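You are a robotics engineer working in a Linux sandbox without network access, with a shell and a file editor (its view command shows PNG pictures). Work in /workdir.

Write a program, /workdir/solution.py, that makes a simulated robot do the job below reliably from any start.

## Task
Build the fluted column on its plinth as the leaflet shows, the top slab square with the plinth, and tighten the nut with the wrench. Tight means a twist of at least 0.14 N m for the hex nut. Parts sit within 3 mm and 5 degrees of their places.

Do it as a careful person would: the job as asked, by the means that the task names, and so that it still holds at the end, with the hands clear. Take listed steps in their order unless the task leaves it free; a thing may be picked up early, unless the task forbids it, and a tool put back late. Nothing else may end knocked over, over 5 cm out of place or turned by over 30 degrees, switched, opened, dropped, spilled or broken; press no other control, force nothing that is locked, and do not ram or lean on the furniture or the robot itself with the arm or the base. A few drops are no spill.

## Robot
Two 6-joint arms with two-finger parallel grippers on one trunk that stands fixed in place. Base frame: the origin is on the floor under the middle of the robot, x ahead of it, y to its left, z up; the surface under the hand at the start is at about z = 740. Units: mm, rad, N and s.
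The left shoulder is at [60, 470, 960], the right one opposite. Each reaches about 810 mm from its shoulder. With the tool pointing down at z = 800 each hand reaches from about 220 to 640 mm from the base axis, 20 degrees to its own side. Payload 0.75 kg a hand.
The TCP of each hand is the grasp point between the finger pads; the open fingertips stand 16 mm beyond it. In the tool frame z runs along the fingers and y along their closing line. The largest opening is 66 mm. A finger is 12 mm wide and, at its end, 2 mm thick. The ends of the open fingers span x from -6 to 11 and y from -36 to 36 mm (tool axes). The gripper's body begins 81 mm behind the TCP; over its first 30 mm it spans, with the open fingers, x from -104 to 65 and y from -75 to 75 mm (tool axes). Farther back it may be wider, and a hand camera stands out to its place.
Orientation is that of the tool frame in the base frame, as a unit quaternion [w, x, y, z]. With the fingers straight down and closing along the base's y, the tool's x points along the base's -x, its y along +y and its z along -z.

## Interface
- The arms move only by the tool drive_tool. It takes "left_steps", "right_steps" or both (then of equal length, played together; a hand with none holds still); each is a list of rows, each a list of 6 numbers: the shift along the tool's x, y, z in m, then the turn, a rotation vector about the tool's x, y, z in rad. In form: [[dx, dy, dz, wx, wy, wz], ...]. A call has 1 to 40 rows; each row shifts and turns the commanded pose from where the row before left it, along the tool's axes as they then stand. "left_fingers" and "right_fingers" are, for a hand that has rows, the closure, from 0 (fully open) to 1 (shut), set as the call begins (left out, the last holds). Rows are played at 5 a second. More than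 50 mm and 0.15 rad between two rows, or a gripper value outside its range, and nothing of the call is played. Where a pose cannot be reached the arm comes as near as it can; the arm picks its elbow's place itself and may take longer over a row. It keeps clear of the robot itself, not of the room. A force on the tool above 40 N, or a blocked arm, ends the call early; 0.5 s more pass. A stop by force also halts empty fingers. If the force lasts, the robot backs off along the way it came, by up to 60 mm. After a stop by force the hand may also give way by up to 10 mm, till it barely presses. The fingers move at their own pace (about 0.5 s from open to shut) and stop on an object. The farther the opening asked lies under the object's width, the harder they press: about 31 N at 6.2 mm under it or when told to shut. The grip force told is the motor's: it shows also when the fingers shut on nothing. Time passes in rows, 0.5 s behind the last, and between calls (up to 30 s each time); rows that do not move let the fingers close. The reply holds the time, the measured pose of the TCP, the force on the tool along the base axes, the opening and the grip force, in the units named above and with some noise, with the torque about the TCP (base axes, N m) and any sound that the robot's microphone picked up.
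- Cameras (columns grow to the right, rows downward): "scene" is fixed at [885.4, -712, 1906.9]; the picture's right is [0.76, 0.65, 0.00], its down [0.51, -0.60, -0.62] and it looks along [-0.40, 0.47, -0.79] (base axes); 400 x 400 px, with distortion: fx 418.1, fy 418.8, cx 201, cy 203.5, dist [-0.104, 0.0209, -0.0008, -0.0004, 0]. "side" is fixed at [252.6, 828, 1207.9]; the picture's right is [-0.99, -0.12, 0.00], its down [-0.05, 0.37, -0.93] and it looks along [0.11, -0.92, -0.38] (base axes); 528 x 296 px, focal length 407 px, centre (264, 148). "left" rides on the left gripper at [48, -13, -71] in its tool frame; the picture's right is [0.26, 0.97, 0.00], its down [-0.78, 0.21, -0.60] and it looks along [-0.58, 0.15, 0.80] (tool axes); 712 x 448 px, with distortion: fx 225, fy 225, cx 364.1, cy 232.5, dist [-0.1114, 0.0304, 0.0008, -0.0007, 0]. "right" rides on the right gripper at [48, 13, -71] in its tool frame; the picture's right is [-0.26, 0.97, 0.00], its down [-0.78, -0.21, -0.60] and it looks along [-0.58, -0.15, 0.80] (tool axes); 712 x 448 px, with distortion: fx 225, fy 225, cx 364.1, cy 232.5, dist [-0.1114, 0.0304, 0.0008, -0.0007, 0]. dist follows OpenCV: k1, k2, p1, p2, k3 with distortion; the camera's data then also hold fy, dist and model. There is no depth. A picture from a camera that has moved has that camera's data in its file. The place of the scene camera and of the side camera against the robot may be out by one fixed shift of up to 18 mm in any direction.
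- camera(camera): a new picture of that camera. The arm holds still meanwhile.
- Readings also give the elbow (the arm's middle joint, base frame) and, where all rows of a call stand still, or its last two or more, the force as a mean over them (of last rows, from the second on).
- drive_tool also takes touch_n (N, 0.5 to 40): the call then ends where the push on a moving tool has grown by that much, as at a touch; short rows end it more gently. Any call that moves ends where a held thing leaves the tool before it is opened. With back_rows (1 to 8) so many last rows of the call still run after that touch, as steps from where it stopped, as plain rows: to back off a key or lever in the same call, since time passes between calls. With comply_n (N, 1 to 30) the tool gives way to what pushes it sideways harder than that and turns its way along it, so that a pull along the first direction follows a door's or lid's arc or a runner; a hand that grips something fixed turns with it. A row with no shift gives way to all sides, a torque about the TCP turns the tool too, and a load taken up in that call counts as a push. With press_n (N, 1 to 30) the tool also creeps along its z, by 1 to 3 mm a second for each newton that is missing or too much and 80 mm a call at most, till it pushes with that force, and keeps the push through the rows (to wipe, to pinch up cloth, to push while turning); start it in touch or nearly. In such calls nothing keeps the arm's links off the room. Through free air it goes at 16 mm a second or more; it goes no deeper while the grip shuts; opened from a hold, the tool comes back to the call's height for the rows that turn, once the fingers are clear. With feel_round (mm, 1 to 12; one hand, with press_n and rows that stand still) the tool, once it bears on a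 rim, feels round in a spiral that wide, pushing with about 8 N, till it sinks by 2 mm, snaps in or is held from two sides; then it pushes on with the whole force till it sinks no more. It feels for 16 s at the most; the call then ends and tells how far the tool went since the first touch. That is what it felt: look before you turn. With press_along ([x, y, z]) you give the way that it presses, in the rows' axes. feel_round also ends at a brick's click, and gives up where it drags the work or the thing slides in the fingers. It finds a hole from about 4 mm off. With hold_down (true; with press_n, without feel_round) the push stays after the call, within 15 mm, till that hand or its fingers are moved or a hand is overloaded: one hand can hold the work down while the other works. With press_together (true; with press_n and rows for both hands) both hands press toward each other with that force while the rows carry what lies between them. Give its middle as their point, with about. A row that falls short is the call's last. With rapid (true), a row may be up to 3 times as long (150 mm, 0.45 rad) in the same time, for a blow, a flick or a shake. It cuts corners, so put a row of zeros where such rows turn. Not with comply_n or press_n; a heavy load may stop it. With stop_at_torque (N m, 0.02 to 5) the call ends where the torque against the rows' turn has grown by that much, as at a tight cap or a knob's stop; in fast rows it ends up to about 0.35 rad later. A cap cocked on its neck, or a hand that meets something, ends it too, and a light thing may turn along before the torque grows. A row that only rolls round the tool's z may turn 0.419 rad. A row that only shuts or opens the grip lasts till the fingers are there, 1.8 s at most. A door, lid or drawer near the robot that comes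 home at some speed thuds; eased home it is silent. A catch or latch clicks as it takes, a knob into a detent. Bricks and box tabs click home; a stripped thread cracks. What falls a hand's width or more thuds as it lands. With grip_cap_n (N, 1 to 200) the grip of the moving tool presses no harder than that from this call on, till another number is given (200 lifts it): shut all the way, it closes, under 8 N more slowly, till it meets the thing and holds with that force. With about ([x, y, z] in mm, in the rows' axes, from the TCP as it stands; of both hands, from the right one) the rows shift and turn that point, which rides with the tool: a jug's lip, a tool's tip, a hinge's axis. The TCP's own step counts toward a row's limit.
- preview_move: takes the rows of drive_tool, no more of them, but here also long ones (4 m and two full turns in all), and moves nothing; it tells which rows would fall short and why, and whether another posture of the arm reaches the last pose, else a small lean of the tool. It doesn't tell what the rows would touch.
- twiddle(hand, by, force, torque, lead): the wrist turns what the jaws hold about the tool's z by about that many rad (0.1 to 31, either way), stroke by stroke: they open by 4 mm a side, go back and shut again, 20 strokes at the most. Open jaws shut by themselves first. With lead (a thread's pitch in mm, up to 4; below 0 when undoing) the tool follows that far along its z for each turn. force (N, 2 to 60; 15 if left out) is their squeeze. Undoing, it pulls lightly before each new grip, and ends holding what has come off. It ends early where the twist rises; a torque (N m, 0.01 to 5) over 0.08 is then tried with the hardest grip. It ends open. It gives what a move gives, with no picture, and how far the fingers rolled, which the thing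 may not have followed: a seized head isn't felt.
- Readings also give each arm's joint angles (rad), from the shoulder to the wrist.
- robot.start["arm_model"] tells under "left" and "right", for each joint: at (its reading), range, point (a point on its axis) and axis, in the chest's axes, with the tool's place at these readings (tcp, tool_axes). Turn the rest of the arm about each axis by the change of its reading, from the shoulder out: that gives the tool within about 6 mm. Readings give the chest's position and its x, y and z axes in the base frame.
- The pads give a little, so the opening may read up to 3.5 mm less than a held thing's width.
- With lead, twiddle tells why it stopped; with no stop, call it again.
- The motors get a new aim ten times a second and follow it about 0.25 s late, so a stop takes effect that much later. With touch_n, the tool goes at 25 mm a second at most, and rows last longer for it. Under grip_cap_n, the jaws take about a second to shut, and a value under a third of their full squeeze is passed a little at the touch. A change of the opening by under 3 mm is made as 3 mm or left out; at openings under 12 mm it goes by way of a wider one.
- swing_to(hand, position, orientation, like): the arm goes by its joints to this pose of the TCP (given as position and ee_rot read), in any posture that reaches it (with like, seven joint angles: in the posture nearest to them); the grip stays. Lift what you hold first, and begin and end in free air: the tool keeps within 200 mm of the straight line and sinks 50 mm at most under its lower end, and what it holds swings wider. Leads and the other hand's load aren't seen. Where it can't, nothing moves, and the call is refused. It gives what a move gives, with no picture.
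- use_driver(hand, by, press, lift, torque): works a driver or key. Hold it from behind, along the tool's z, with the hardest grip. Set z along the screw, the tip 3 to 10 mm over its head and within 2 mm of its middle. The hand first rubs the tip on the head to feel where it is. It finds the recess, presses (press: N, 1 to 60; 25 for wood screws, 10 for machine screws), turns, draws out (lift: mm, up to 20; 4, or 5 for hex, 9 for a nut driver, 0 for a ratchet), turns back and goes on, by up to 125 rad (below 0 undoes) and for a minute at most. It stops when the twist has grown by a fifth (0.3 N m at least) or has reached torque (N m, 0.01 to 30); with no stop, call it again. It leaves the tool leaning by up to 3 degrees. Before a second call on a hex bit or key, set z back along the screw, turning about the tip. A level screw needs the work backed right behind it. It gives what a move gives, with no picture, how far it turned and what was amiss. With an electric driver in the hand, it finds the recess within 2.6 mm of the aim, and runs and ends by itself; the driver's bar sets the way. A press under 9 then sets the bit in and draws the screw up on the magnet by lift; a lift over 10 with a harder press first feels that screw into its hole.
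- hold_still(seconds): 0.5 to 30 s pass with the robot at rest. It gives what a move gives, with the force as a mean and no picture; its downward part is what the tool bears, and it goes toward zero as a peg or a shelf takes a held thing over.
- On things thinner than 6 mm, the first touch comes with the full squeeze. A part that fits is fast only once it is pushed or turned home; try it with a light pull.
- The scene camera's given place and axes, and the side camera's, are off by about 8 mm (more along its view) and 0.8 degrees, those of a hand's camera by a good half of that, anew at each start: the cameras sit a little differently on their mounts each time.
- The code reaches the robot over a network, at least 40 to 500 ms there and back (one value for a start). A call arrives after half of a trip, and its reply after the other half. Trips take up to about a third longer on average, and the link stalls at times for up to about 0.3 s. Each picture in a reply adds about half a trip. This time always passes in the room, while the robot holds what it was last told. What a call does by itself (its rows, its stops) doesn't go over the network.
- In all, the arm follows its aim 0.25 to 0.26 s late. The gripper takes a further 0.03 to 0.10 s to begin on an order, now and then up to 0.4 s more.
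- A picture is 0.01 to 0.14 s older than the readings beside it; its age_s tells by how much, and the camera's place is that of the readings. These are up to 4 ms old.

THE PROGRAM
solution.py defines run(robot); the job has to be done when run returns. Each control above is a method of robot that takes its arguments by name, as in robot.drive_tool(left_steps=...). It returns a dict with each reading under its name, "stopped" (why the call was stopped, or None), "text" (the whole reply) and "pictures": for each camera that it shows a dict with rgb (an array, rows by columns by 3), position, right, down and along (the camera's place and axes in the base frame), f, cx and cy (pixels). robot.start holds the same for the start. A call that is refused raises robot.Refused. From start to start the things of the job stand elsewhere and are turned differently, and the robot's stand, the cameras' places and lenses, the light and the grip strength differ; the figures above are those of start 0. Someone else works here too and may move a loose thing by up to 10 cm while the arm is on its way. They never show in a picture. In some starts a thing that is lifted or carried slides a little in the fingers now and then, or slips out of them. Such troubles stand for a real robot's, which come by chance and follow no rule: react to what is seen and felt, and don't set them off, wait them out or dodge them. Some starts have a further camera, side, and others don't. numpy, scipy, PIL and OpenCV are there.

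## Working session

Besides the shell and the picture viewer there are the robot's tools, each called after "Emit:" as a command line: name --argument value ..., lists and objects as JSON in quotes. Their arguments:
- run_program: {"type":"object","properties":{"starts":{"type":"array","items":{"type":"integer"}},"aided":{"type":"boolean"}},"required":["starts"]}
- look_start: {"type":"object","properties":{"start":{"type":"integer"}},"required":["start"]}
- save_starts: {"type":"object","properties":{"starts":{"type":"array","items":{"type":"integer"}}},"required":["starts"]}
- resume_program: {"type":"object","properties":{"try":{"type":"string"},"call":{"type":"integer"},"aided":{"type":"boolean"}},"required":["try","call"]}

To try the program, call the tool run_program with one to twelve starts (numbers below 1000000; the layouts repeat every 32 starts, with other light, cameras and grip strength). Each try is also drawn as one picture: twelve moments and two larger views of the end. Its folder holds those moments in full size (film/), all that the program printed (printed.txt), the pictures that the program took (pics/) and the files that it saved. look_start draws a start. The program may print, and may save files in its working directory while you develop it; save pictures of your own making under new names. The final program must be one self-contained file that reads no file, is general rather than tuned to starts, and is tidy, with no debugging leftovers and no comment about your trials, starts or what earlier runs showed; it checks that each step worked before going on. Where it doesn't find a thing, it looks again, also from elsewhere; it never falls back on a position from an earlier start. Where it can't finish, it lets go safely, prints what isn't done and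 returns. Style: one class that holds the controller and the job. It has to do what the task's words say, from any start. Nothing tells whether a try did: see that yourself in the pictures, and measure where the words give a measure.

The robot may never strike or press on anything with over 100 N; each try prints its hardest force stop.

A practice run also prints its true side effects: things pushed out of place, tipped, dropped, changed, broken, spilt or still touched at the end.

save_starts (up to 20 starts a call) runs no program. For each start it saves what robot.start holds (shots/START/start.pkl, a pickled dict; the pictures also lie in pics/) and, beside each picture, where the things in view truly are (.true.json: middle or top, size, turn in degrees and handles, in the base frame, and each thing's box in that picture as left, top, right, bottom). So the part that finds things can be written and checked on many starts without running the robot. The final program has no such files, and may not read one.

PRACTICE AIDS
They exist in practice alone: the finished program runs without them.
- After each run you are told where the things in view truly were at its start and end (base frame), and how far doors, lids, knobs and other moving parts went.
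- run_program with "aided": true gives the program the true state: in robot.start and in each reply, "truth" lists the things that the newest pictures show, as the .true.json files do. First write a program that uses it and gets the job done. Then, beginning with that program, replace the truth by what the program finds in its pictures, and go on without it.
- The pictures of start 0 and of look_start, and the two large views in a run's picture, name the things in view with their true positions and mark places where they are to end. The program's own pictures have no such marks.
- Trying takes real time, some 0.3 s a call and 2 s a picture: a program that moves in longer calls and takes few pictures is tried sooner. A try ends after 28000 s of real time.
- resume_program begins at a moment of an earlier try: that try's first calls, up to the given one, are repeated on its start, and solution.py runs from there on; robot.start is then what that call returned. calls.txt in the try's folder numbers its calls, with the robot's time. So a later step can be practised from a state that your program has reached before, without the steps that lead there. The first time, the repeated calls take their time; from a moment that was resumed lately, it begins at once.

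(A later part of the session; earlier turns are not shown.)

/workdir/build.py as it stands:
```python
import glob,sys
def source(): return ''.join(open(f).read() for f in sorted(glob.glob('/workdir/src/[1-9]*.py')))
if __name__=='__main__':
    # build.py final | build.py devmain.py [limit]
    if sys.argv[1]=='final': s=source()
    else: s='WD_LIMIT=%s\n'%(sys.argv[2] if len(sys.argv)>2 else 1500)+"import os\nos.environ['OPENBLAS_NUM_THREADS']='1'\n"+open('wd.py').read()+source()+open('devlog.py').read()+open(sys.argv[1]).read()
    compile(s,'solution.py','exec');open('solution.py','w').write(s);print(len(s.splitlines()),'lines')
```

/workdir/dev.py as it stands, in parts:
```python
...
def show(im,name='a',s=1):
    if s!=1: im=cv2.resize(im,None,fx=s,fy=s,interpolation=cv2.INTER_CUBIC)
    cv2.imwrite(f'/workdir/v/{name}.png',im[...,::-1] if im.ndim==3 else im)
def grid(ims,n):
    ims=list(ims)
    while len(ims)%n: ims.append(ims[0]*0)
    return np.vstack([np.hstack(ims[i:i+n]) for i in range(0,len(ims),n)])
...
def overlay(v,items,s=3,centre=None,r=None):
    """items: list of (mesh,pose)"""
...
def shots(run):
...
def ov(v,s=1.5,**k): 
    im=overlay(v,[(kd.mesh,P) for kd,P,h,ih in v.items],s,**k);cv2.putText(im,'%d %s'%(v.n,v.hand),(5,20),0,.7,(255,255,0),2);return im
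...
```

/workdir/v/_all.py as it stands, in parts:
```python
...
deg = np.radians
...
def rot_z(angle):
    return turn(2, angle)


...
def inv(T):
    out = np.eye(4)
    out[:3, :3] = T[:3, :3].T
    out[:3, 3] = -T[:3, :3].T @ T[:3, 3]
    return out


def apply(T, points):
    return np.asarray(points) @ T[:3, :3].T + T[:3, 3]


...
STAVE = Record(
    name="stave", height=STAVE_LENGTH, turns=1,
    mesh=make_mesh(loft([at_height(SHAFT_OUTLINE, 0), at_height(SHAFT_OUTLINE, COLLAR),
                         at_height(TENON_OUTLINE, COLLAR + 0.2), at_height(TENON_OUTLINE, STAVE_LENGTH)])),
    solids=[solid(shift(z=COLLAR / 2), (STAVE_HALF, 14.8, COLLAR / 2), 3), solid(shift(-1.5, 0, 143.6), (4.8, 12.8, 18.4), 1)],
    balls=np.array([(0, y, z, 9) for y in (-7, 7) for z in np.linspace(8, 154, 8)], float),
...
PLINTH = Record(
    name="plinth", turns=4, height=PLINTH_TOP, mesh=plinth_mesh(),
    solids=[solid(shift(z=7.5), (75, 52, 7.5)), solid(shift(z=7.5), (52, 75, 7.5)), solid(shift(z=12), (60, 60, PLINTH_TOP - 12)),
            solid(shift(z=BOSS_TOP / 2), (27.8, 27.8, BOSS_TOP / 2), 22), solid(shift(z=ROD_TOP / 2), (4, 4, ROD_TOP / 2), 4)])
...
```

```bash
cd /workdir && for r in runs/015_*; do echo "== $r"; awk '/ take  /{k=$4" "$5" "$6" "$7" "$8" "$9} /let_go/{l=$0; sub(/.*let_go +off/,"",l); n=$1; getline nx; f=(nx ~ /Could not/)?"FAIL":""; print n,k,l,f}' $r/log.txt | sed -E 's/ +/ /g; s/\[ /[/g; s/TRUE \[[^]]* ([0-9]+)\.\]/z\1/; s/stave //; s/left/L/; s/right/R/; s/lean //; s/ cost//' | grep -E "FAIL|ring|slab|strap|nut|spanner" | cut -c1-120; done
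```

```text
== runs/015_start101
100 base ring R w15.5 -30 [0.5 -0.8 0.8 -0.3 -0.1 0.9] z34 r1.4 az135 yaw 103.0 tilt 0 
328 neck ring R w10.0 -20 [-0.3 0.6 -1. 0.8 0.2 -0.4] z158 r1.0 az180 yaw -140.0 tilt 0 
438 flared ring R w15.7 -10 [-0. -0.3 -0.8 0.4 -0.2 -0.1] z171 r1.0 az180 yaw -141.0 tilt 0 
459 top slab R w17.9 -20 [0.3 -0.8 -1. -0.5 0.3 0.5] z186 r1.0 az180 yaw 3.0 tilt 0 
644 strap R w28.0 10 [0.8 0.3 2.3 0.3 -0.6 0.1] z195 r1.0 az180 yaw 92.0 tilt 0 
683 nut R w13.0 -20 [0.6 0.8 -0.3 1. -0.1 1.1] z208 r0.0 az0 yaw -149.0 tilt 0 
845 spanner R w12.5 0 [-1.4 -0.1 -0. -0.2 0.2 0.2] z19 r186.6 az165 yaw -90.0 tilt 2 
== runs/015_start102
101 base ring R w15.5 -30 [-0. 0.9 -0.2 -0. 0.2 2.2] z34 r0.0 az0 yaw -157.0 tilt 0 
185 L w9.6 -40 [0.2 -0.6 3.7 1.3 0.2 -0. ] z109 r34.7 az-134 yaw -135.0 tilt 0 FAIL
217 R w28.8 -30 [-0.7 -0.1 2.4 0.3 1.3 -0.4] z109 r34.7 az-136 yaw -136.0 tilt 0 FAIL
359 R w9.6 -60 [0.3 -0.5 0.2 1.4 -0.2 0.4] z109 r35.2 az-7 yaw 0.0 tilt 0 FAIL
407 L w9.6 -30 [0.1 -1.2 4.5 1.7 0.1 -1.7] z109 r36.0 az180 yaw -180.0 tilt 0 FAIL
440 L w9.6 30 [-1.6 1.9 3.7 0.3 0.5 0. ] z109 r36.3 az-172 yaw -179.0 tilt 0 FAIL
== runs/015_start104
94 base ring R w15.5 -30 [0.2 -1. -0.1 -0.2 0.3 -0.9] z34 r1.0 az90 yaw 53.0 tilt 0 
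119 L w9.6 -30 [-0.1 -0.8 3.4 0.9 0.2 0.3] z109 r34.7 az-134 yaw -135.0 tilt 0 FAIL
138 L w9.6 -20 [-0.1 -0.5 3.3 0.7 0.1 -0.1] z109 r34.7 az-134 yaw -135.0 tilt 0 FAIL
157 L w9.6 -20 [0.3 1.2 4. 0.7 0.2 0.6] z109 r35.5 az-130 yaw -135.0 tilt 0 FAIL
180 L w9.6 -20 [-0.2 -0.6 3.5 0.7 0.2 -0.2] z109 r34.7 az-134 yaw -135.0 tilt 0 FAIL
201 L w9.6 -30 [-0.2 -0.3 3. 0.8 0.2 0.3] z109 r35.4 az-133 yaw -135.0 tilt 0 FAIL
317 R w9.6 -60 [0.7 1.2 3.1 -1.4 -0.1 1.6] z109 r36.1 az-5 yaw -2.0 tilt 0 FAIL
465 neck ring R w10.0 -40 [0.4 1.4 25. -1.7 -1.5 -0.6] z178 r6.7 az-117 yaw -146.0 tilt 29 FAIL
== runs/015_start109
101 base ring R w15.5 -30 [-0.8 0.3 -0.1 -0.4 0.3 -0.8] z34 r0.0 az0 yaw 78.0 tilt 0 
128 L w9.6 20 [0.3 -0.5 4.8 0.3 0. -0.6] z109 r36.0 az178 yaw 179.0 tilt 0 FAIL
180 L w9.6 -20 [-0.2 -1. 3.3 0.3 0.1 0.2] z109 r35.4 az-137 yaw -135.0 tilt 0 FAIL
199 L w9.6 -20 [-0. -0.5 3.9 0.5 0. 0.1] z109 r35.4 az-135 yaw -135.0 tilt 0 FAIL
218 L w9.6 -30 [-0.1 -0.7 3.4 1. 0.1 0. ] z109 r35.4 az-137 yaw -136.0 tilt 0 FAIL
263 L w9.6 -20 [-0.4 0.5 3.3 -0.5 0.1 0.5] z109 r35.4 az45 yaw 46.0 tilt 0 FAIL
384 L w28.8 -30 [0.7 0.7 5.1 -0. 1.5 0.9] z109 r35.4 az135 yaw 134.0 tilt 0 FAIL
486 neck ring R w10.0 -30 [-0.2 1.1 -0.9 -0. 0. -0. ] z158 r0.0 az0 yaw -129.0 tilt 0 
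514 flared ring R w15.7 -30 [0.1 0.6 -1.3 1.7 0.5 -0.7] z171 r0.0 az0 yaw -100.0 tilt 0 
536 top slab R w17.9 -40 [0. -0.2 -1. -0.6 0.3 -0.2] z186 r1.0 az-90 yaw -88.0 tilt 0 
561 strap L w28.0 -30 [0.7 -0.7 0.5 0.1 0. 0.3] z195 r1.4 az-45 yaw -88.0 tilt 0 
600 nut L w13.0 -20 [0.5 -0.2 -1.5 0.4 -0.4 -0.6] z208 r0.0 az0 yaw -105.0 tilt 0 
963 spanner L w12.5 -10 [2.1 0.6 -0.6 -0.4 -1.3 0.1] z19 r184.4 az165 yaw -90.0 tilt 2 
== runs/015_start113
95 base ring L w15.5 -30 [0.6 -0.7 1.5 0.9 1.1 -0.4] z35 r1.0 az180 yaw 101.0 tilt 2 
142 L w9.6 10 [-0.1 0.1 3.7 -0.1 0.2 0.8] z109 r36.1 az136 yaw 136.0 tilt 0 FAIL
177 L w9.6 -10 [-0.7 1. 3.6 -0.1 0.2 -0.6] z109 r36.1 az134 yaw 134.0 tilt 0 FAIL
275 L w9.6 10 [-0.8 -0.6 3.1 0. 0.2 -0.2] z109 r35.1 az177 yaw 180.0 tilt 0 FAIL
294 L w9.6 -20 [-0.2 0.6 3.7 0.4 -0.1 1.2] z109 r35.0 az-178 yaw -178.0 tilt 0 FAIL
321 L w9.6 -10 [0. -0.1 3.2 0.2 -0.1 0.1] z109 r35.0 az180 yaw -179.0 tilt 0 FAIL
345 L w9.6 20 [-0.4 -0.2 3.6 0.2 -0.1 0. ] z109 r35.0 az178 yaw -180.0 tilt 0 FAIL
370 L w9.6 -10 [0.8 -0.5 3.5 0.2 -0.2 0.2] z109 r36.0 az180 yaw -179.0 tilt 0 FAIL
391 L w9.6 -20 [0.2 -1. 3.2 0.8 -0.1 0.3] z109 r36.1 az177 yaw -180.0 tilt 0 FAIL
417 L w9.6 20 [-0.6 0.5 4.2 0. 0.2 -0.3] z109 r35.0 az180 yaw 179.0 tilt 0 FAIL
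== runs/015_start115
97 base ring R w15.5 -30 [0.2 1.1 -0.5 0.1 0.3 0.5] z34 r0.0 az0 yaw 176.0 tilt 0 
153 L w9.6 -50 [0. 1.1 2. -1.5 -0.1 -1.3] z109 r36.0 az90 yaw 90.0 tilt 0 FAIL
== runs/015_start116
99 base ring R w15.5 -30 [0.2 -0.7 0.1 0.2 -0.2 -0.8] z34 r1.0 az90 yaw 70.0 tilt 0 
153 R w9.6 0 [-0.6 0.8 3.3 0.1 0.2 0.2] z109 r35.1 az-87 yaw -90.0 tilt 0 FAIL
177 R w9.6 -30 [0. 0.7 3.2 0.6 -0.1 0.3] z109 r35.1 az-87 yaw -90.0 tilt 0 FAIL
277 L w9.6 -50 [-0.1 -0.2 3.6 1.9 0.4 -0.2] z109 r34.7 az-134 yaw -135.0 tilt 0 FAIL
329 L w9.6 -50 [-0.7 -0.2 1.5 1.3 0.3 0.1] z109 r35.0 az178 yaw -180.0 tilt 0 FAIL
385 R w9.6 -40 [-1. 2.6 15. 1. 0.9 -1.9] z125 r41.0 az-1 yaw 0.0 tilt 2 FAIL
437 L w28.8 -40 [-0.5 -0.4 3. -0. 1.5 -0.8] z109 r35.4 az135 yaw 135.0 tilt 0 FAIL
462 R w9.6 -20 [-0.1 0.7 3.7 -0.9 0.2 0.7] z109 r35.4 az135 yaw 135.0 tilt 0 FAIL
508 neck ring R w10.0 -20 [-0.6 -0.2 10.7 -0.1 -0. -0.1] z182 r2.2 az-153 yaw -130.0 tilt 17 FAIL
869 neck ring R w10.0 -30 [0.6 -2.5 1.4 -0.3 0.5 0.1] z183 r6.4 az-129 yaw -12.0 tilt 28 
892 flared ring R w15.7 -20 [0.5 -1.3 26.7 -0.3 -0.6 0.2] z199 r1.0 az0 yaw -8.0 tilt 1 FAIL
917 flared ring R w15.7 -10 [0.3 4.5 -1.5 -5.1 1.7 0.4] z170 r6.4 az-129 yaw -77.0 tilt 9 FAIL
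== runs/015_start124
93 base ring R w15.5 -30 [-0.1 0.3 0. -0.2 0.2 -0.1] z34 r0.0 az0 yaw -5.0 tilt 0 
331 neck ring R w10.0 -30 [-0.8 1.8 6.8 -0.1 -0.2 -0. ] z182 r1.4 az-135 yaw 2.0 tilt 18 FAIL
== runs/015_start96
91 base ring R w15.5 -30 [-1. -0.4 0.3 -0.1 0.2 0.4] z34 r1.0 az0 yaw 121.0 tilt 0 
192 R w9.6 -50 [-0.7 0.1 0.1 0. 0.2 4. ] z109 r36.0 az-88 yaw -88.0 tilt 0 FAIL
424 R w9.6 -70 [-0.6 0.8 -1.5 -1.3 -0.1 2.4] z109 r36.1 az3 yaw 2.0 tilt 0 FAIL
== runs/015_start97
94 base ring L w15.5 -30 [0.9 -0.5 0.3 -0.2 -0.2 -1.1] z34 r1.0 az180 yaw 167.0 tilt 0 
139 L w9.6 -20 [-0. -0.4 3.8 0.8 0.3 0.8] z109 r36.0 az-90 yaw -90.0 tilt 0 FAIL
186 L w9.6 -20 [0.5 -0.2 3.7 -0.8 -0.1 -0.1] z109 r36.1 az44 yaw 45.0 tilt 0 FAIL
212 L w9.6 -20 [-0.3 0.9 3.3 -0.6 0.2 0.3] z109 r35.4 az45 yaw 46.0 tilt 0 FAIL
236 L w9.6 -20 [-0. 1.6 3.6 -0.6 0.1 0.1] z109 r36.1 az46 yaw 45.0 tilt 0 FAIL
286 L w9.6 -10 [0.1 0.8 4.5 0.4 0.3 0.3] z109 r35.5 az-130 yaw -134.0 tilt 0 FAIL
309 L w9.6 -10 [0.4 0.7 4.6 0.5 0.2 0.6] z109 r36.1 az-132 yaw -134.0 tilt 0 FAIL
334 L w9.6 0 [-0.4 -1.1 4.3 0.3 0.3 -0.9] z109 r36.1 az-136 yaw -136.0 tilt 0 FAIL
357 L w9.6 -30 [-0.1 0.2 3.9 0.7 0.2 -0.3] z109 r35.5 az-130 yaw -134.0 tilt 0 FAIL
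381 L w9.6 -10 [-0.1 0. 4.6 0.7 0.2 -0. ] z109 r36.1 az-134 yaw -134.0 tilt 0 FAIL
402 L w9.6 -10 [0.7 -0.5 5.2 0.6 0.2 -0.1] z109 r36.1 az-134 yaw -134.0 tilt 0 FAIL
425 L w9.6 0 [-0.4 -1. 4.4 0.4 0.4 1.2] z109 r36.1 az-136 yaw -134.0 tilt 0 FAIL
== runs/015_start98
97 base ring R w15.5 -30 [-0.1 -0.5 -2. 2.6 -2. 0.5] z36 r3.2 az162 yaw 13.0 tilt 2 FAIL
194 base ring R w15.5 -30 [-0.3 -1.2 0.2 -0.2 -0.1 0.8] z34 r0.0 az0 yaw 66.0 tilt 0 
215 strap R w28.0 -20 [-0.1 -0.9 0.3 -0.3 0.2 -0.1] z2 r520.1 az-75 yaw 30.0 tilt 0 
463 neck ring R w10.0 -20 [0.3 0.7 -0.2 1.2 0. 0.9] z158 r1.4 az-45 yaw -29.0 tilt 0 
489 flared ring R w15.7 -20 [0.1 -0.9 -0.9 1.5 0. 0.3] z171 r1.0 az-90 yaw -160.0 tilt 0 
509 top slab R w17.9 20 [0.9 -0.1 -0.4 -0.6 0.5 -0. ] z186 r1.0 az-90 yaw 2.0 tilt 0 
620 strap R w28.0 40 [-0.1 0.2 1.4 0.3 0.8 0.2] z195 r0.0 az0 yaw 92.0 tilt 0 
675 nut R w13.0 -20 [0.5 -0.5 -0.5 -0.4 0.1 0.6] z208 r0.0 az0 yaw -150.0 tilt 0 
916 spanner L w12.5 -10 [-0.9 -2. -0.3 -0.1 -1.2 -0.2] z19 r188.0 az164 yaw -90.0 tilt 2 
== runs/015_start99
94 base ring L w15.5 -30 [0.2 -1.2 0.1 -0.1 0.3 -0.6] z34 r1.0 az0 yaw -143.0 tilt 0 
122 nut L w13.0 -10 [0.7 0.2 1.9 -1.4 -0.1 -0.6] z3 r490.9 az74 yaw 30.0 tilt 0 
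181 L w9.6 -20 [0.6 0.3 3.3 0.5 0.2 0.1] z109 r35.5 az-130 yaw -135.0 tilt 0 FAIL
202 L w9.6 -20 [0.8 -0.1 3.5 0.6 0.1 0. ] z109 r36.1 az-132 yaw -135.0 tilt 0 FAIL
220 L w9.6 -30 [0.5 -0.9 3.3 0.7 0.2 -0.1] z109 r35.4 az-133 yaw -135.0 tilt 0 FAIL
246 L w9.6 -20 [0.3 0.5 3.8 0.7 0.3 0.8] z109 r35.5 az-130 yaw -134.0 tilt 0 FAIL
274 L w9.6 0 [0.4 -1. 4.8 0.4 0.1 -0. ] z109 r35.4 az-135 yaw -135.0 tilt 0 FAIL
308 L w9.6 -20 [0.9 -0.1 3.9 1. 0.3 0.1] z109 r36.8 az-135 yaw -135.0 tilt 0 FAIL
333 L w9.6 -20 [0. 0.3 4. 0.7 0.3 0.1] z109 r35.4 az-133 yaw -135.0 tilt 0 FAIL
```

```bash
cd /workdir && cat > t70.py <<'E'
from dev import *
run=sys.argv[1];ns=list(map(int,sys.argv[2:]));S=shots(run)
ims=[]
for n in ns:
    v=min(S,key=lambda v:abs(v.n-n));ims.append(ov(v,1.4))
show(grid(ims,2))
E
python3 - <<'E'
from dev import *
S=shots('015_start99');print([v.n for v in S][20:40])
v=[v for v in S if v.n==181][0]
P=[P for k,P,h,ih in v.items if k is PLINTH][0]
st=[T for k,T,h,ih in v.items if k is STAVE and np.linalg.norm((T[:3,3]-P[:3,3])[:2])<50]
print([ (inv(P)@T)[:3,3] for T in st], v.eye-P[:3,3])
c=apply(P@rot_z(deg(-135)),[35,0,170])
a=overlay(v,[(k.mesh,T) for k,T,h,ih in v.items],4,c,110)
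b=overlay(v,[],4,c,110)
show(np.hstack([a,b]))
E
```

```text
[75, 77, 84, 94, 97, 100, 103, 107, 109, 117, 122, 126, 128, 134, 140, 144, 146, 152, 162, 166]
[array([ 0. , 35.3, 28. ]), array([35.3, -0. , 28. ]), array([-24.96, -24.96,  28.  ])] [-95.44  31.31 292.19]
```

View /workdir/v/a.png

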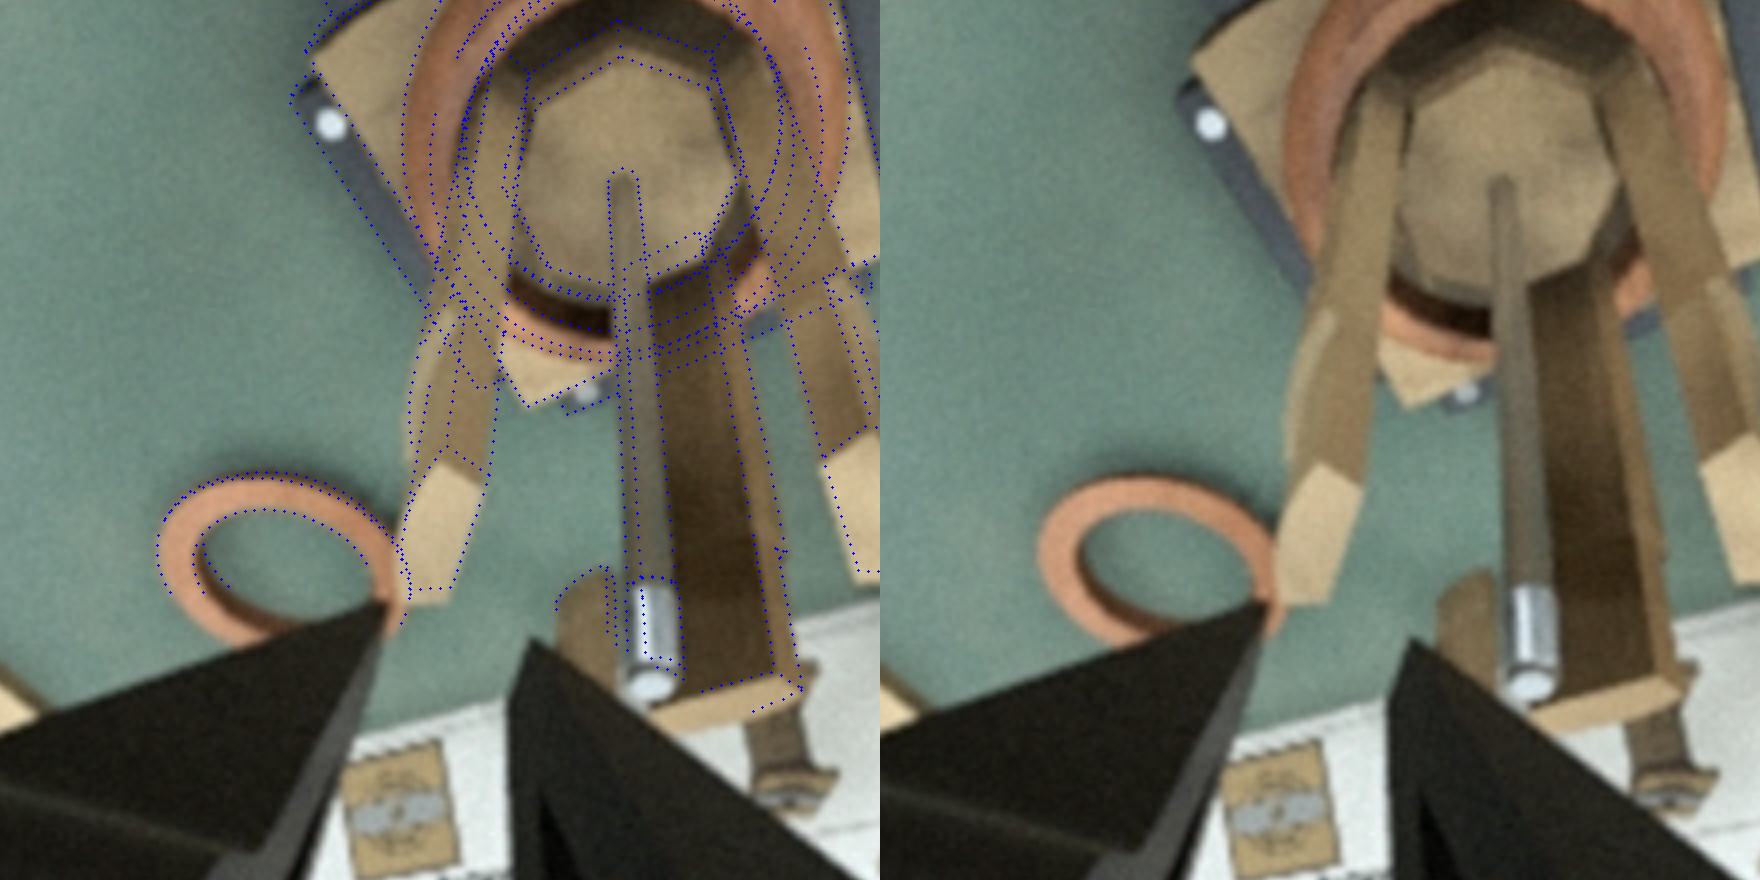

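```bash
cd /workdir && sed -E 's/ +/ /g; s/\[ /[/g' runs/015_start115/log.txt | cut -c1-190 | sed -n '3,4p;12,110p' | grep -v " check "
```

```text
 70 115s find_workplace plinth [514.3 -13.7 741.3] G [-0.7 -3.7 1.3] fixtures [('leaflet', [801.0, -244.0]), ('rack', [485.0, 227.0]), ('tool board', [359.0, 17.0])]
 70 115s take_stock 20 views fitted 1 missing [] | stave[679, 325, 824] stave[284, 154, 822] stave[683, 258, 823] stave[492, 383, 823] stave[626, 90, 823] stave[535, 114, 823] stave[315, 216
---- 97 174s cpu 19 next: ['fit the stave']
 111 195s take stave left w9.6 lean -40 cost 2.8 width 8.5 at [491. 383. 742.]
 114 202s gauge score 0.74 n118 doubt [0.3 0.8 0.3] moved [-0.3 0.1 0.2 0. 0.2 -1. ] local [-1.1 0.7 -0.3]
 117 206s guide z50.0 calls 3 off [0.4 1.3 0. 0.2 -0.1 0.3] F[4. -5. -3.]
 122 212s guide z50.0 calls 5 off [0.7 0.2 -0.9 0.1 -0.1 -0.1] F[2. -1. 2.]
 123 215s guide z31.0 calls 1 off [0. 0.2 0.8 0.2 0.3 0.1] F[2. -2. 3.]
 126 219s let_go off [0.1 -0.3 0.8 -0.7 -0. -0.6] TRUE [25. 25. 109.] r35.4 az45 yaw 46.0 tilt 0
---- 126 219s cpu 21 next: ['fit the stave']
 135 233s take stave left w9.6 lean -50 cost 3.5 width 8.5 at [626. 91. 742.]
 138 236s gauge score 0.70 n123 doubt [0.3 0.8 0.3] moved [0.1 -0.1 0.3 -0. 0. -0.2] local [0.1 0.1 -0.4]
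 141 241s guide z50.0 calls 3 off [0.2 -0. 1.5 -0.2 0.1 0.3] F[-7. 10. -1.]
 148 249s guide z50.0 calls 7 off [-0. -0. -0.4 0.1 -0.4 0.2] F[4. -7. -3.]
 150 253s guide z31.0 calls 2 off [0.5 0.6 0.6 -0.1 0.2 0.2] F[8. -13. -3.]
 153 256s let_go off [0. 1.1 2. -1.5 -0.1 -1.3] TRUE [0. 36. 109.] r36.0 az90 yaw 90.0 tilt 0
Could not fit the stave this time.
---- 153 256s cpu 23 next: ['fit the stave']
 164 271s take stave left w9.6 lean -60 cost 3.8 width 8.3 at [516. 24. 770.]
 170 278s gauge score 0.74 n221 doubt [0.3 0.3 0.3] moved [-12.5 -3.9 -0.6 0.1 4.6 -3.3] local [0. 0. 0.]
 171 281s guide z50.0 calls 1 off [-0.1 -0.3 1.4 -0.2 -0.1 -0.4] F[-5. 12. 0.]
 178 288s guide z50.0 calls 7 off [-0.8 -0.7 2.7 -0.2 0.1 0.3] F[-4. 5. 2.]
 183 296s guide z31.0 calls 5 off [-1.7 -0.8 1. -0.1 0.2 0.6] F[-4. 5. 3.]
Looking again, because the stave did not stay where it was put.
---- 186 300s cpu 24 next: ['fit the stave'] (in doubt)
 189 305s free_hand right
 192 311s free_hand left
 still_there stave score 0.18 n455 likeness 0.32
 256 416s take_stock 20 views fitted 2 missing ['stave'] | stave[283, 155, 822] stave[683, 258, 823] stave[679, 324, 824] stave[315, 216, 822] neck r[342, -415, 745] flared[609, -217, 750] t
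 265 452s take stave left w28.8 lean -30 cost 6.5 width 27.9 at [682. 259. 743.]
 268 457s gauge score 0.66 n151 doubt [0.3 0.3 0.2] moved [-0.6 -0.1 0.1 0. 0.2 0.3] local [0. 0.3 1.2]
 271 462s guide z50.0 calls 3 off [0.5 0.5 1.6 0.2 0.1 -0.3] F[-9. 10. 0.]
 275 467s guide z50.0 calls 4 off [-0.2 0. 1.4 0.1 0.1 0.6] F[11. -12. 2.]
 280 474s guide z31.0 calls 5 off [-8.1 -0.1 11.6 0.4 1.8 0.2] F[3. -3. 12.]
 !! call 281 drive_tool None ["left hand out of reach, approached as far as the arm can: row 1 (row 1: the arm can't take that pose from this posture; short by 0.0 mm and 0.07 rad)"]
Looking again, because the left arm was stopped: left hand out of reach, approached as far as the arm can.
---- 281 476s cpu 49 next: ['fit the stave'] (in doubt)
 286 484s free_hand left
 287 485s free_hand right
 still_there base ring score 0.41 n872 likeness 0.66
 351 588s take_stock 20 views fitted 2 missing [] | stave[679, 324, 823] stave[284, 154, 822] stave[315, 216, 822] neck r[342, -414, 746] flared[609, -216, 750] top sl[492, -407, 748] spanne
 363 627s take stave right w28.8 lean -40 cost 4.9 width 27.9 at [283. 155. 741.]
 366 632s gauge score 0.71 n151 doubt [0.5 0.3 0.2] moved [-0.2 0.9 0.6 0.5 0. -1.3] local [-0.9 -1.4 0. ]
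 368 635s guide z50.0 calls 2 off [-1.5 0.3 1.4 0.1 0.1 0.2] F[-0. -1. -5.]
 372 640s guide z50.0 calls 4 off [-0.2 0.1 0.2 -0.2 -0.3 -0.3] F[2. 2. -4.]
 377 647s guide z31.0 calls 5 off [-6.5 -0.5 5.3 -0. 1.2 0.3] F[0. 1. 8.]
Looking again, because the stave did not stay where it was put.
---- 380 651s cpu 72 next: ['fit the stave'] (in doubt)
 383 656s free_hand right
 384 657s free_hand left
 still_there base ring score 0.41 n859 likeness 0.66
 448 760s take_stock 20 views fitted 2 missing [] | stave[315, 216, 822] stave[679, 324, 824] flared[609, -216, 750] neck r[342, -415, 745] top sl[492, -408, 748] spanne[333, 38, 760] strap[
 459 796s take stave right w31.2 lean 10 cost 7.9 width 30.1 at [303. -104. 750.]
 462 802s gauge score 0.68 n170 doubt [0.6 0.1 0.6] moved [-3.6 -0.3 0.4 0.2 1. -0.8] local [0. 0. 0.]
 466 808s guide z50.0 calls 4 off [-1.2 -2.9 3.1 -0.1 0.4 0.2] F[-2. -2. 7.]
 473 816s guide z50.0 calls 7 off [-1. -0.3 2. -0.1 -0.2 0.3] F[-0. 1. 7.]
 478 823s guide z31.0 calls 5 off [-0.5 -0.9 1.2 -0.2 0.5 0.2] F[2. 2. 8.]
Looking again, because the stave did not stay where it was put.
---- 481 827s cpu 94 next: ['fit the stave'] (in doubt)
 484 834s free_hand right
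 485 835s free_hand left
 still_there base ring score 0.42 n856 likeness 0.63
 550 946s take_stock 20 views fitted 2 missing [] | stave[315, 216, 822] stave[680, 324, 823] neck r[342, -415, 745] flared[609, -216, 750] top sl[492, -408, 748] spanne[333, 37, 761] strap[
Looking again, because the stave is not between the fingers.
---- 560 982s cpu 116 next: ['fit the stave'] (in doubt)
 565 991s free_hand left
 566 992s free_hand right
 still_there base ring score 0.42 n926 likeness 0.66
 630 1094s take_stock 20 views fitted 2 missing [] | stave[679, 324, 824] stave[315, 217, 822] flared[609, -216, 750] neck r[342, -414, 745] top sl[492, -407, 748] spanne[333, 37, 761] strap
 640 1131s take stave left w28.8 lean -40 cost 4.9 width 27.9 at [316. 217. 742.]
 643 1137s gauge score 0.71 n149 doubt [0.5 0.3 0.2] moved [-0.9 -0.9 -0.9 -0.3 0.1 -0.1] local [-2.9 0.5 1.3]
 645 1140s guide z50.0 calls 2 off [-0.7 -0.1 -0.2 0.2 -0.1 0.3] F[-5. 8. -1.]
 652 1148s guide z50.0 calls 7 off [0.7 0.7 0.7 -0.1 -0.3 -0.1] F[-5. 6. -0.]
 657 1155s guide z31.0 calls 5 off [-0.2 -1.2 1.5 0.5 0. 0.4] F[2. -2. 8.]
Looking again, because the stave did not stay where it was put.
 663 1165s free_hand left
 664 1166s free_hand right
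Not done: fit the stave, fit the neck ring, fit the flared ring, fit the top slab, fit the strap, fit the nut, run the nut down, tighten the nut.
END calls 664 t 1166 cpu 139 rss 350 left ['fit the stave', 'fit the neck ring']
```

View /workdir/runs/015_start115/film.png

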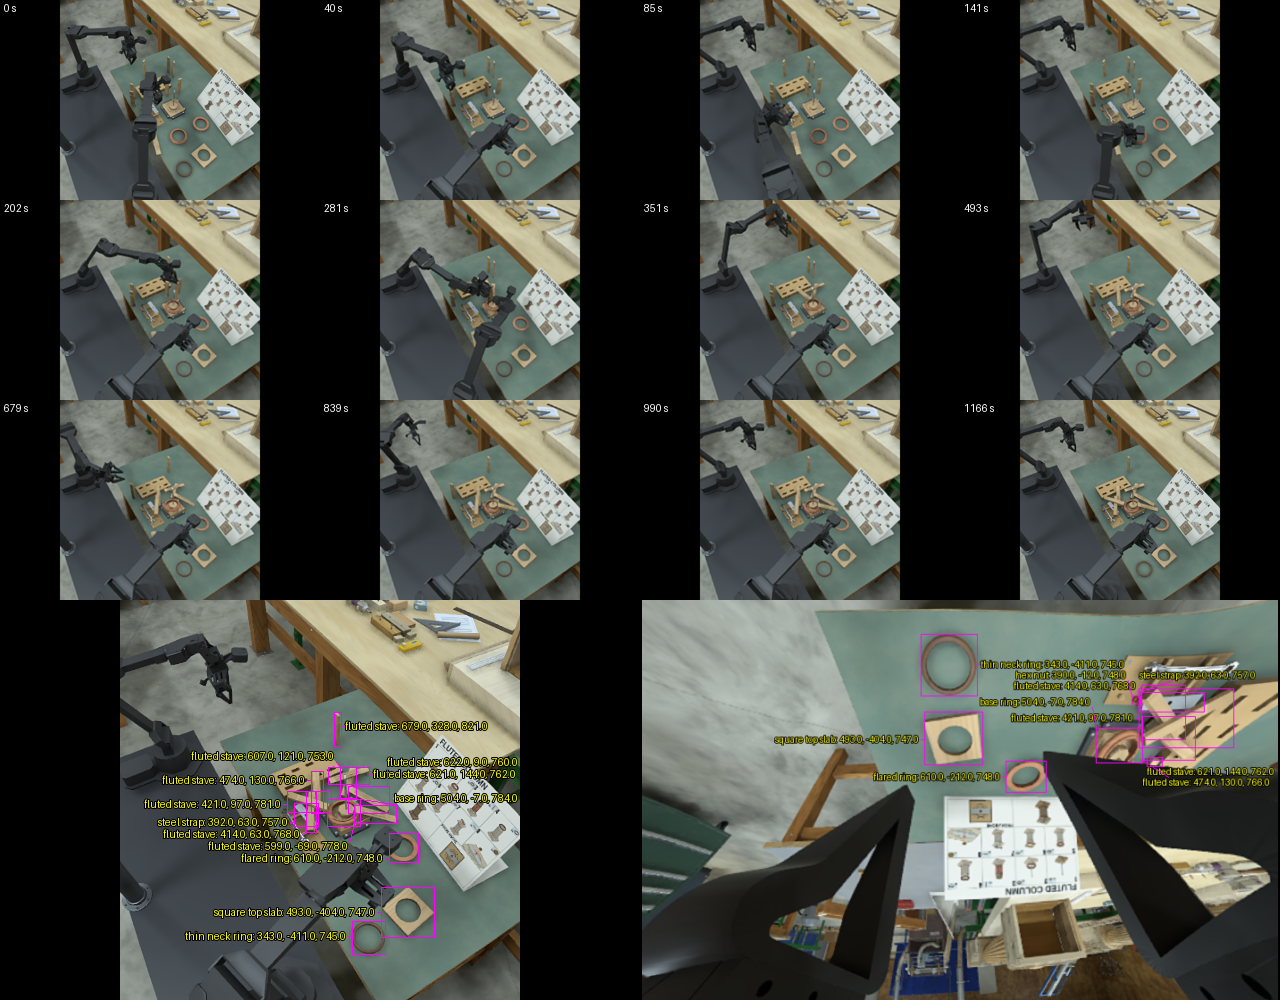

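```bash
cd /workdir && cat > lg.sh <<'E'
#!/bin/bash
# lg.sh run from to [pattern-to-drop]
sed -E 's/ +/ /g; s/\[ /[/g; s/\. / /g; s/\.\]/]/g; s/^ //' runs/$1/log.txt | awk -v a=$2 -v b=$3 '{n=($1=="----")?$2:(($1 ~ /^[0-9]+$/)?$1:n)} n>=a && n<=b' | grep -vE "${4:-XXXX}" | cut -c1-${W:-170}
E
chmod +x lg.sh; ./lg.sh 015_start96 165 560 " check |z50.0|free_hand|^----"; echo; ./lg.sh 015_start102 160 700 " check |z50.0|free_hand|^----"
```

```text
166 273s guide z31.0 calls 2 off [-0.1 0 -1.6 -0 -0.1 0.2] F[5 -7 -2]
169 276s let_go off [0 1.3 2 -0.5 -0 0.9] TRUE [-1 35 109] r35.0 az92 yaw 91.0 tilt 0
180 295s take stave right w9.6 lean -50 cost 4.7 width 8.5 at [577 5 739]
183 299s gauge score 0.71 n127 doubt [0.3 0.8 0.3] moved [-0.5 0.2 0.5 0 0.1 -0.3] local [-0.7 -0.4 2 ]
189 308s guide z38.0 calls 1 off [-0.5 -0.3 -0.3 0 0.1 -0.1] F[1 3 3]
192 312s let_go off [-0.7 0.1 0.1 0 0.2 4 ] TRUE [1 -36 109] r36.0 az-88 yaw -88.0 tilt 0
Could not fit the stave this time.
201 324s take stave right w9.6 lean -20 cost 3.9 width 8.7 at [415 -41 768]
204 326s gauge score 0.74 n88 doubt [0.3 0.6 0.4] moved [-0.6 0.5 0.1 0.1 0.1 0 ] local [0.3 -0.3 1.4]
207 332s guide z31.0 calls 1 off [0.2 0.6 0.7 0.1 -0.1 0.1] F[-0 -0 3]
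210 336s let_go off [-0.3 0.2 0.7 -0.1 0.1 0.8] TRUE [2 -35 109] r35.1 az-87 yaw -90.0 tilt 0
225 358s take stave left w9.6 lean -40 cost 5.3 width 8.5 at [686 149 740]
231 372s gauge score 0.79 n263 doubt [0.1 0.6 0.4] moved [1.2 4.2 4.2 1.1 -0.5 2 ] local [1.3 0.8 1.6]
240 384s guide z38.0 calls 4 off [-0.7 0.4 -0.3 0 0.1 0.3] F[6 -6 -2]
243 388s let_go off [-0.5 -0.4 1.2 0.1 0.4 -1.4] TRUE [-25 24 109] r34.7 az136 yaw 135.0 tilt 0
Looking again, because the stave is not between the fingers.
still_there stave score 0.59 n357 likeness 0.91
still_there stave score 0.57 n272 likeness 0.94
still_there stave score 0.60 n416 likeness 0.95
still_there stave score 0.67 n359 likeness 0.93
still_there stave score 0.57 n329 likeness 0.94
still_there stave score 0.55 n351 likeness 0.96
326 518s take_stock 20 views fitted 8 missing [] | stave[608, 194, 820] stave[587, 62, 820] flared[471, -187, 747] top sl[462, -402, 746] neck r[267, -353, 744] spanne[23
Looking again, because the left arm cannot reach that far.
still_there stave score 0.58 n390 likeness 0.93
still_there stave score 0.53 n375 likeness 0.94
still_there stave score 0.59 n367 likeness 0.95
still_there stave score 0.65 n385 likeness 0.94
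still_there stave score 0.57 n387 likeness 0.95
still_there stave score 0.55 n315 likeness 0.96
401 646s take_stock 20 views fitted 8 missing [] | stave[608, 194, 820] stave[587, 62, 820] flared[471, -187, 747] top sl[462, -402, 746] neck r[267, -353, 744] spanne[23
413 674s take stave right w9.6 lean -70 cost 9.5 width 8.4 at [586 60 739]
416 677s gauge score 0.78 n210 doubt [0.3 0.8 0.3] moved [-0.2 -0.2 0.2 -0 -0.1 0.6] local [0.2 -0.6 0.8]
421 685s guide z38.0 calls 2 off [-0.4 -0 0.3 -0 0 0 ] F[-8 -6 1]
424 689s let_go off [-0.6 0.8 -1.5 -1.3 -0.1 2.4] TRUE [36 2 109] r36.1 az3 yaw 2.0 tilt 0
Could not fit the stave this time.
435 703s take stave right w9.6 lean -40 cost 5.4 width 8.7 at [450 -6 766]
438 705s gauge score 0.74 n126 doubt [0.2 0.8 0.4] moved [-0.5 -0.3 0.2 -0 0.2 -0 ] local [-0.1 -0.5 1.4]
451 721s guide z31.0 calls 3 off [1.6 0.2 -0.3 -0 -0 0 ] F[10 9 -2]
454 725s let_go off [0.4 -0 1.9 0.9 0 -0 ] TRUE [36 1 109] r36.0 az2 yaw 0.0 tilt 0
465 744s take stave left w28.8 lean -40 cost 8.7 width 27.8 at [607 195 740]
!! call 467 drive_tool stopped in row 15 (left hand): the held thing left the tool; the commanded pose is now the measured one []
~~ call 467 heard thud, thud
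Looking again, because the left arm was stopped: stopped in row 15 (left hand): the held thing left the tool; the commanded pose is now the measured one.
still_there stave score 0.55 n421 likeness 0.91
still_there stave score 0.49 n374 likeness 0.94
still_there stave score 0.57 n333 likeness 0.95
still_there stave score 0.54 n272 likeness 0.95
still_there stave score 0.52 n340 likeness 0.95
still_there stave score 0.51 n353 likeness 0.94
still_there stave score 0.68 n416 likeness 0.94
537 857s take_stock 20 views fitted 9 missing [] | flared[471, -187, 747] neck r[267, -353, 744] top sl[462, -402, 745] spanne[232, 42, 759] strap[284, 43, 759] stave[712
537 857s set_aside [] False
Looking again, because there is no way to carry the stave.
still_there stave score 0.58 n386 likeness 0.92
still_there stave score 0.51 n341 likeness 0.94
still_there stave score 0.58 n417 likeness 0.95
still_there stave score 0.53 n348 likeness 0.95
still_there stave score 0.47 n350 likeness 0.96
still_there stave score 0.52 n394 likeness 0.94
still_there stave score 0.65 n393 likeness 0.95

169 292s take stave left w9.6 lean -40 cost 3.3 width 8.5 at [501 110 741]
172 296s gauge score 0.73 n142 doubt [0.3 0.7 0.4] moved [-0.4 0.3 0.5 0 -0.2 0.5] local [-0.6 2.1 1.6]
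182 310s guide z31.0 calls 1 off [0.4 0 2 0.2 0 -0.2] F[1 -2 4]
185 314s let_go off [0.2 -0.6 3.7 1.3 0.2 -0 ] TRUE [-24 -25 109] r34.7 az-134 yaw -135.0 tilt 0
Could not fit the stave this time.
198 336s take stave right w28.8 lean -30 cost 4.8 width 27.8 at [494 -37 770]
201 337s gauge score 0.58 n156 doubt [0.3 0.3 0.2] moved [-2.3 -1.9 -0.7 -0.5 0.5 1 ] local [-0.8 0.5 0.8]
214 355s guide z31.0 calls 4 off [-1 -0.8 0.7 -0.1 0.2 -0.6] F[9 8 -0]
217 359s let_go off [-0.7 -0.1 2.4 0.3 1.3 -0.4] TRUE [-25 -24 109] r34.7 az-136 yaw -136.0 tilt 0
Could not fit the stave this time.
Looking again, because the stave is not where it was expected.
still_there stave score 0.56 n482 likeness 0.94
still_there stave score 0.53 n457 likeness 0.94
291 482s take_stock 20 views fitted 4 missing [] | stave[668, -7, 821] stave[783, 203, 820] stave[312, 253, 821] stave[492, -33, 849] stave[641, 105, 821] stave[630, 50, 
304 510s take stave right w28.8 lean -20 cost 5.7 width 27.8 at [491 -35 770]
307 512s gauge score 0.59 n137 doubt [0.3 0.3 0.3] moved [-1.9 -0.1 -0.1 0.2 0.3 0.2] local [-0.4 -0.3 0.4]
312 521s guide z31.0 calls 1 off [-0.4 -0.9 -0.9 0 0 0.1] F[3 3 4]
315 526s let_go off [0.2 -1.1 2.1 0.3 0.5 -0.4] TRUE [-26 -25 109] r36.1 az-136 yaw -135.0 tilt 0
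324 541s take stave right w27.0 lean -60 cost 13.6 width 25.6 at [668 -7 740]
327 546s gauge score 0.69 n191 doubt [0.5 0.5 0.1] moved [-0.2 -0.1 0.3 0.1 0 2.8] local [-0.9 -0.7 -0.1]
330 551s guide z5.9 calls 3 off [-0.2 -1.2 -1.1 -0.4 -0.2 -0.1] F[4 0 -5]
331 552s guide z-0.1 calls 1 off [0.3 0.4 0.2 -0.3 -0.1 -0.1] F[0 1 4]
334 557s let_go off [-0.2 2.2 0.7 0.3 0.6 0.9] TRUE [-151 -187 81] r240.4 az-129 yaw -90.0 tilt 0
343 574s take stave right w9.6 lean -60 cost 3.9 width 8.4 at [367 -194 740]
346 580s gauge score 0.76 n159 doubt [0.3 0.8 0.3] moved [0 0.2 -0 0 -0.2 1.5] local [2.1 -6.3 2.3]
356 595s guide z31.0 calls 5 off [-1 0.8 -1 0 0.2 -0.1] F[6 4 -4]
359 599s let_go off [0.3 -0.5 0.2 1.4 -0.2 0.4] TRUE [35 -4 109] r35.2 az-7 yaw 0.0 tilt 0
Could not fit the stave this time.
369 612s take stave right w9.6 lean -60 cost 5.2 width 8.2 at [554 -10 769]
375 619s gauge score 0.61 n390 doubt [0.2 0.6 0.3] moved [0 -0.9 1.2 0.1 -0.3 1.3] local [1.3 -5.9 1.8]
383 631s guide z31.0 calls 2 off [-0 0.4 0.1 0.1 0.3 -0.3] F[-11 -7 -0]
386 635s let_go off [0.1 -0.1 -0 1 0 0.6] TRUE [36 -2 109] r36.1 az-3 yaw 0.0 tilt 0
397 655s take stave left w9.6 lean -30 cost 4.0 width 8.7 at [312 254 741]
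400 660s gauge score 0.59 n150 doubt [0.2 0.5 0.5] moved [-0.6 0.3 0.1 0.1 -0.1 0.2] local [0.7 -1.1 -0.2]
404 668s guide z31.0 calls 2 off [-0.3 -0.2 1.5 0.2 0.2 -0.4] F[10 -9 -1]
407 672s let_go off [0.1 -1.2 4.5 1.7 0.1 -1.7] TRUE [-36 0 109] r36.0 az180 yaw -180.0 tilt 0
Could not fit the stave this time.
420 693s take stave left w9.6 lean 30 cost 4.5 width 8.7 at [481 -8 773]
423 695s gauge score 0.84 n15 doubt [3 0.7 0.6] moved [-0.6 0.1 0.1 -0 0.3 -0.3] local [-1.5 -1 -0.6]
437 714s guide z31.0 calls 5 off [-4 3.4 2.3 0.5 0.3 -0.3] F[-11 9 4]
440 718s let_go off [-1.6 1.9 3.7 0.3 0.5 0 ] TRUE [-36 -5 109] r36.3 az-172 yaw -179.0 tilt 0
Could not fit the stave this time.
453 738s take stave left w9.6 lean -50 cost 5.0 width 8.2 at [483 -10 770]
456 740s gauge score 0.68 n153 doubt [0.3 0.7 0.4] moved [0.7 0.3 0.2 0 -0.5 1.1] local [0.3 0.4 0.9]
471 760s guide z31.0 calls 5 off [-0.6 1.2 2 0.1 -0.2 0.4] F[10 -7 -2]
474 764s let_go off [-0.4 0.5 0.5 0 0.2 0.2] TRUE [-36 -3 109] r36.1 az-175 yaw -179.0 tilt 0
483 778s take stave left w28.8 lean -40 cost 7.5 width 27.8 at [641 107 741]
486 782s gauge score 0.63 n139 doubt [0.6 0.3 0.2] moved [0.1 -0.8 0 0.1 -0 0.2] local [-1.6 0.3 1 ]
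495 795s guide z38.0 calls 4 off [-0.2 0.8 -0.3 -0.2 -0.1 -0.2] F[-1 1 -5]
498 799s let_go off [-0.6 1.9 2.1 0 1.1 0.3] TRUE [-27 22 109] r34.8 az141 yaw 136.0 tilt 0
507 816s take stave left w28.8 lean -80 cost 12.0 width 27.8 at [782 206 741]
!! call 509 drive_tool stopped in row 12 (left hand): the held thing left the tool; the commanded pose is now the measured one []
Looking again, because the left arm was stopped: stopped in row 12 (left hand): the held thing left the tool; the commanded pose is now the measured one.
still_there stave score 0.53 n344 likeness 0.97
still_there stave score 0.56 n297 likeness 0.95
still_there stave score 0.55 n372 likeness 0.94
still_there stave score 0.55 n392 likeness 0.94
still_there stave score 0.56 n419 likeness 0.95
still_there stave score 0.52 n382 likeness 0.95
580 944s take_stock 20 views fitted 8 missing [] | stave[631, 50, 821] neck r[355, -401, 745] top sl[508, -376, 748] flared[552, -193, 749] spanne[335, 41, 760] strap[522
592 977s take stave left w28.8 lean 40 cost 12.0 width 27.8 at [629 51 742]
599 995s gauge score 0.67 n148 doubt [0.6 0.3 0.4] moved [1.4 -0.1 2.6 0.1 -0.6 -0.3] local [0 0 0]
600 997s guide z5.8 calls 1 off [1.3 1.5 0.5 0.3 -0.3 -0.2] F[-0 3 1]
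603 1001s guide z-0.2 calls 3 off [3.8 1.4 4.6 0.1 -0.8 0.2] F[-3 4 8]
~~ call 605 heard thud
Looking again, because the stave did not stay where it was put.
still_there stave score 0.54 n308 likeness 0.96
still_there stave score 0.55 n299 likeness 0.96
still_there stave score 0.54 n356 likeness 0.94
still_there stave score 0.57 n417 likeness 0.94
still_there stave score 0.54 n383 likeness 0.94
still_there stave score 0.52 n380 likeness 0.96
676 1125s take_stock 20 views fitted 8 missing [] | neck r[355, -402, 745] top sl[508, -376, 748] flared[552, -193, 748] spanne[334, 42, 760] strap[521, -227, 759] stave[
676 1125s set_aside [] False
Looking again, because there is no way to carry the stave.
still_there stave score 0.53 n378 likeness 0.93
still_there stave score 0.52 n328 likeness 0.96
still_there stave score 0.54 n440 likeness 0.94
still_there stave score 0.56 n381 likeness 0.95
still_there stave score 0.61 n409 likeness 0.95
still_there stave score 0.54 n396 likeness 0.95
```

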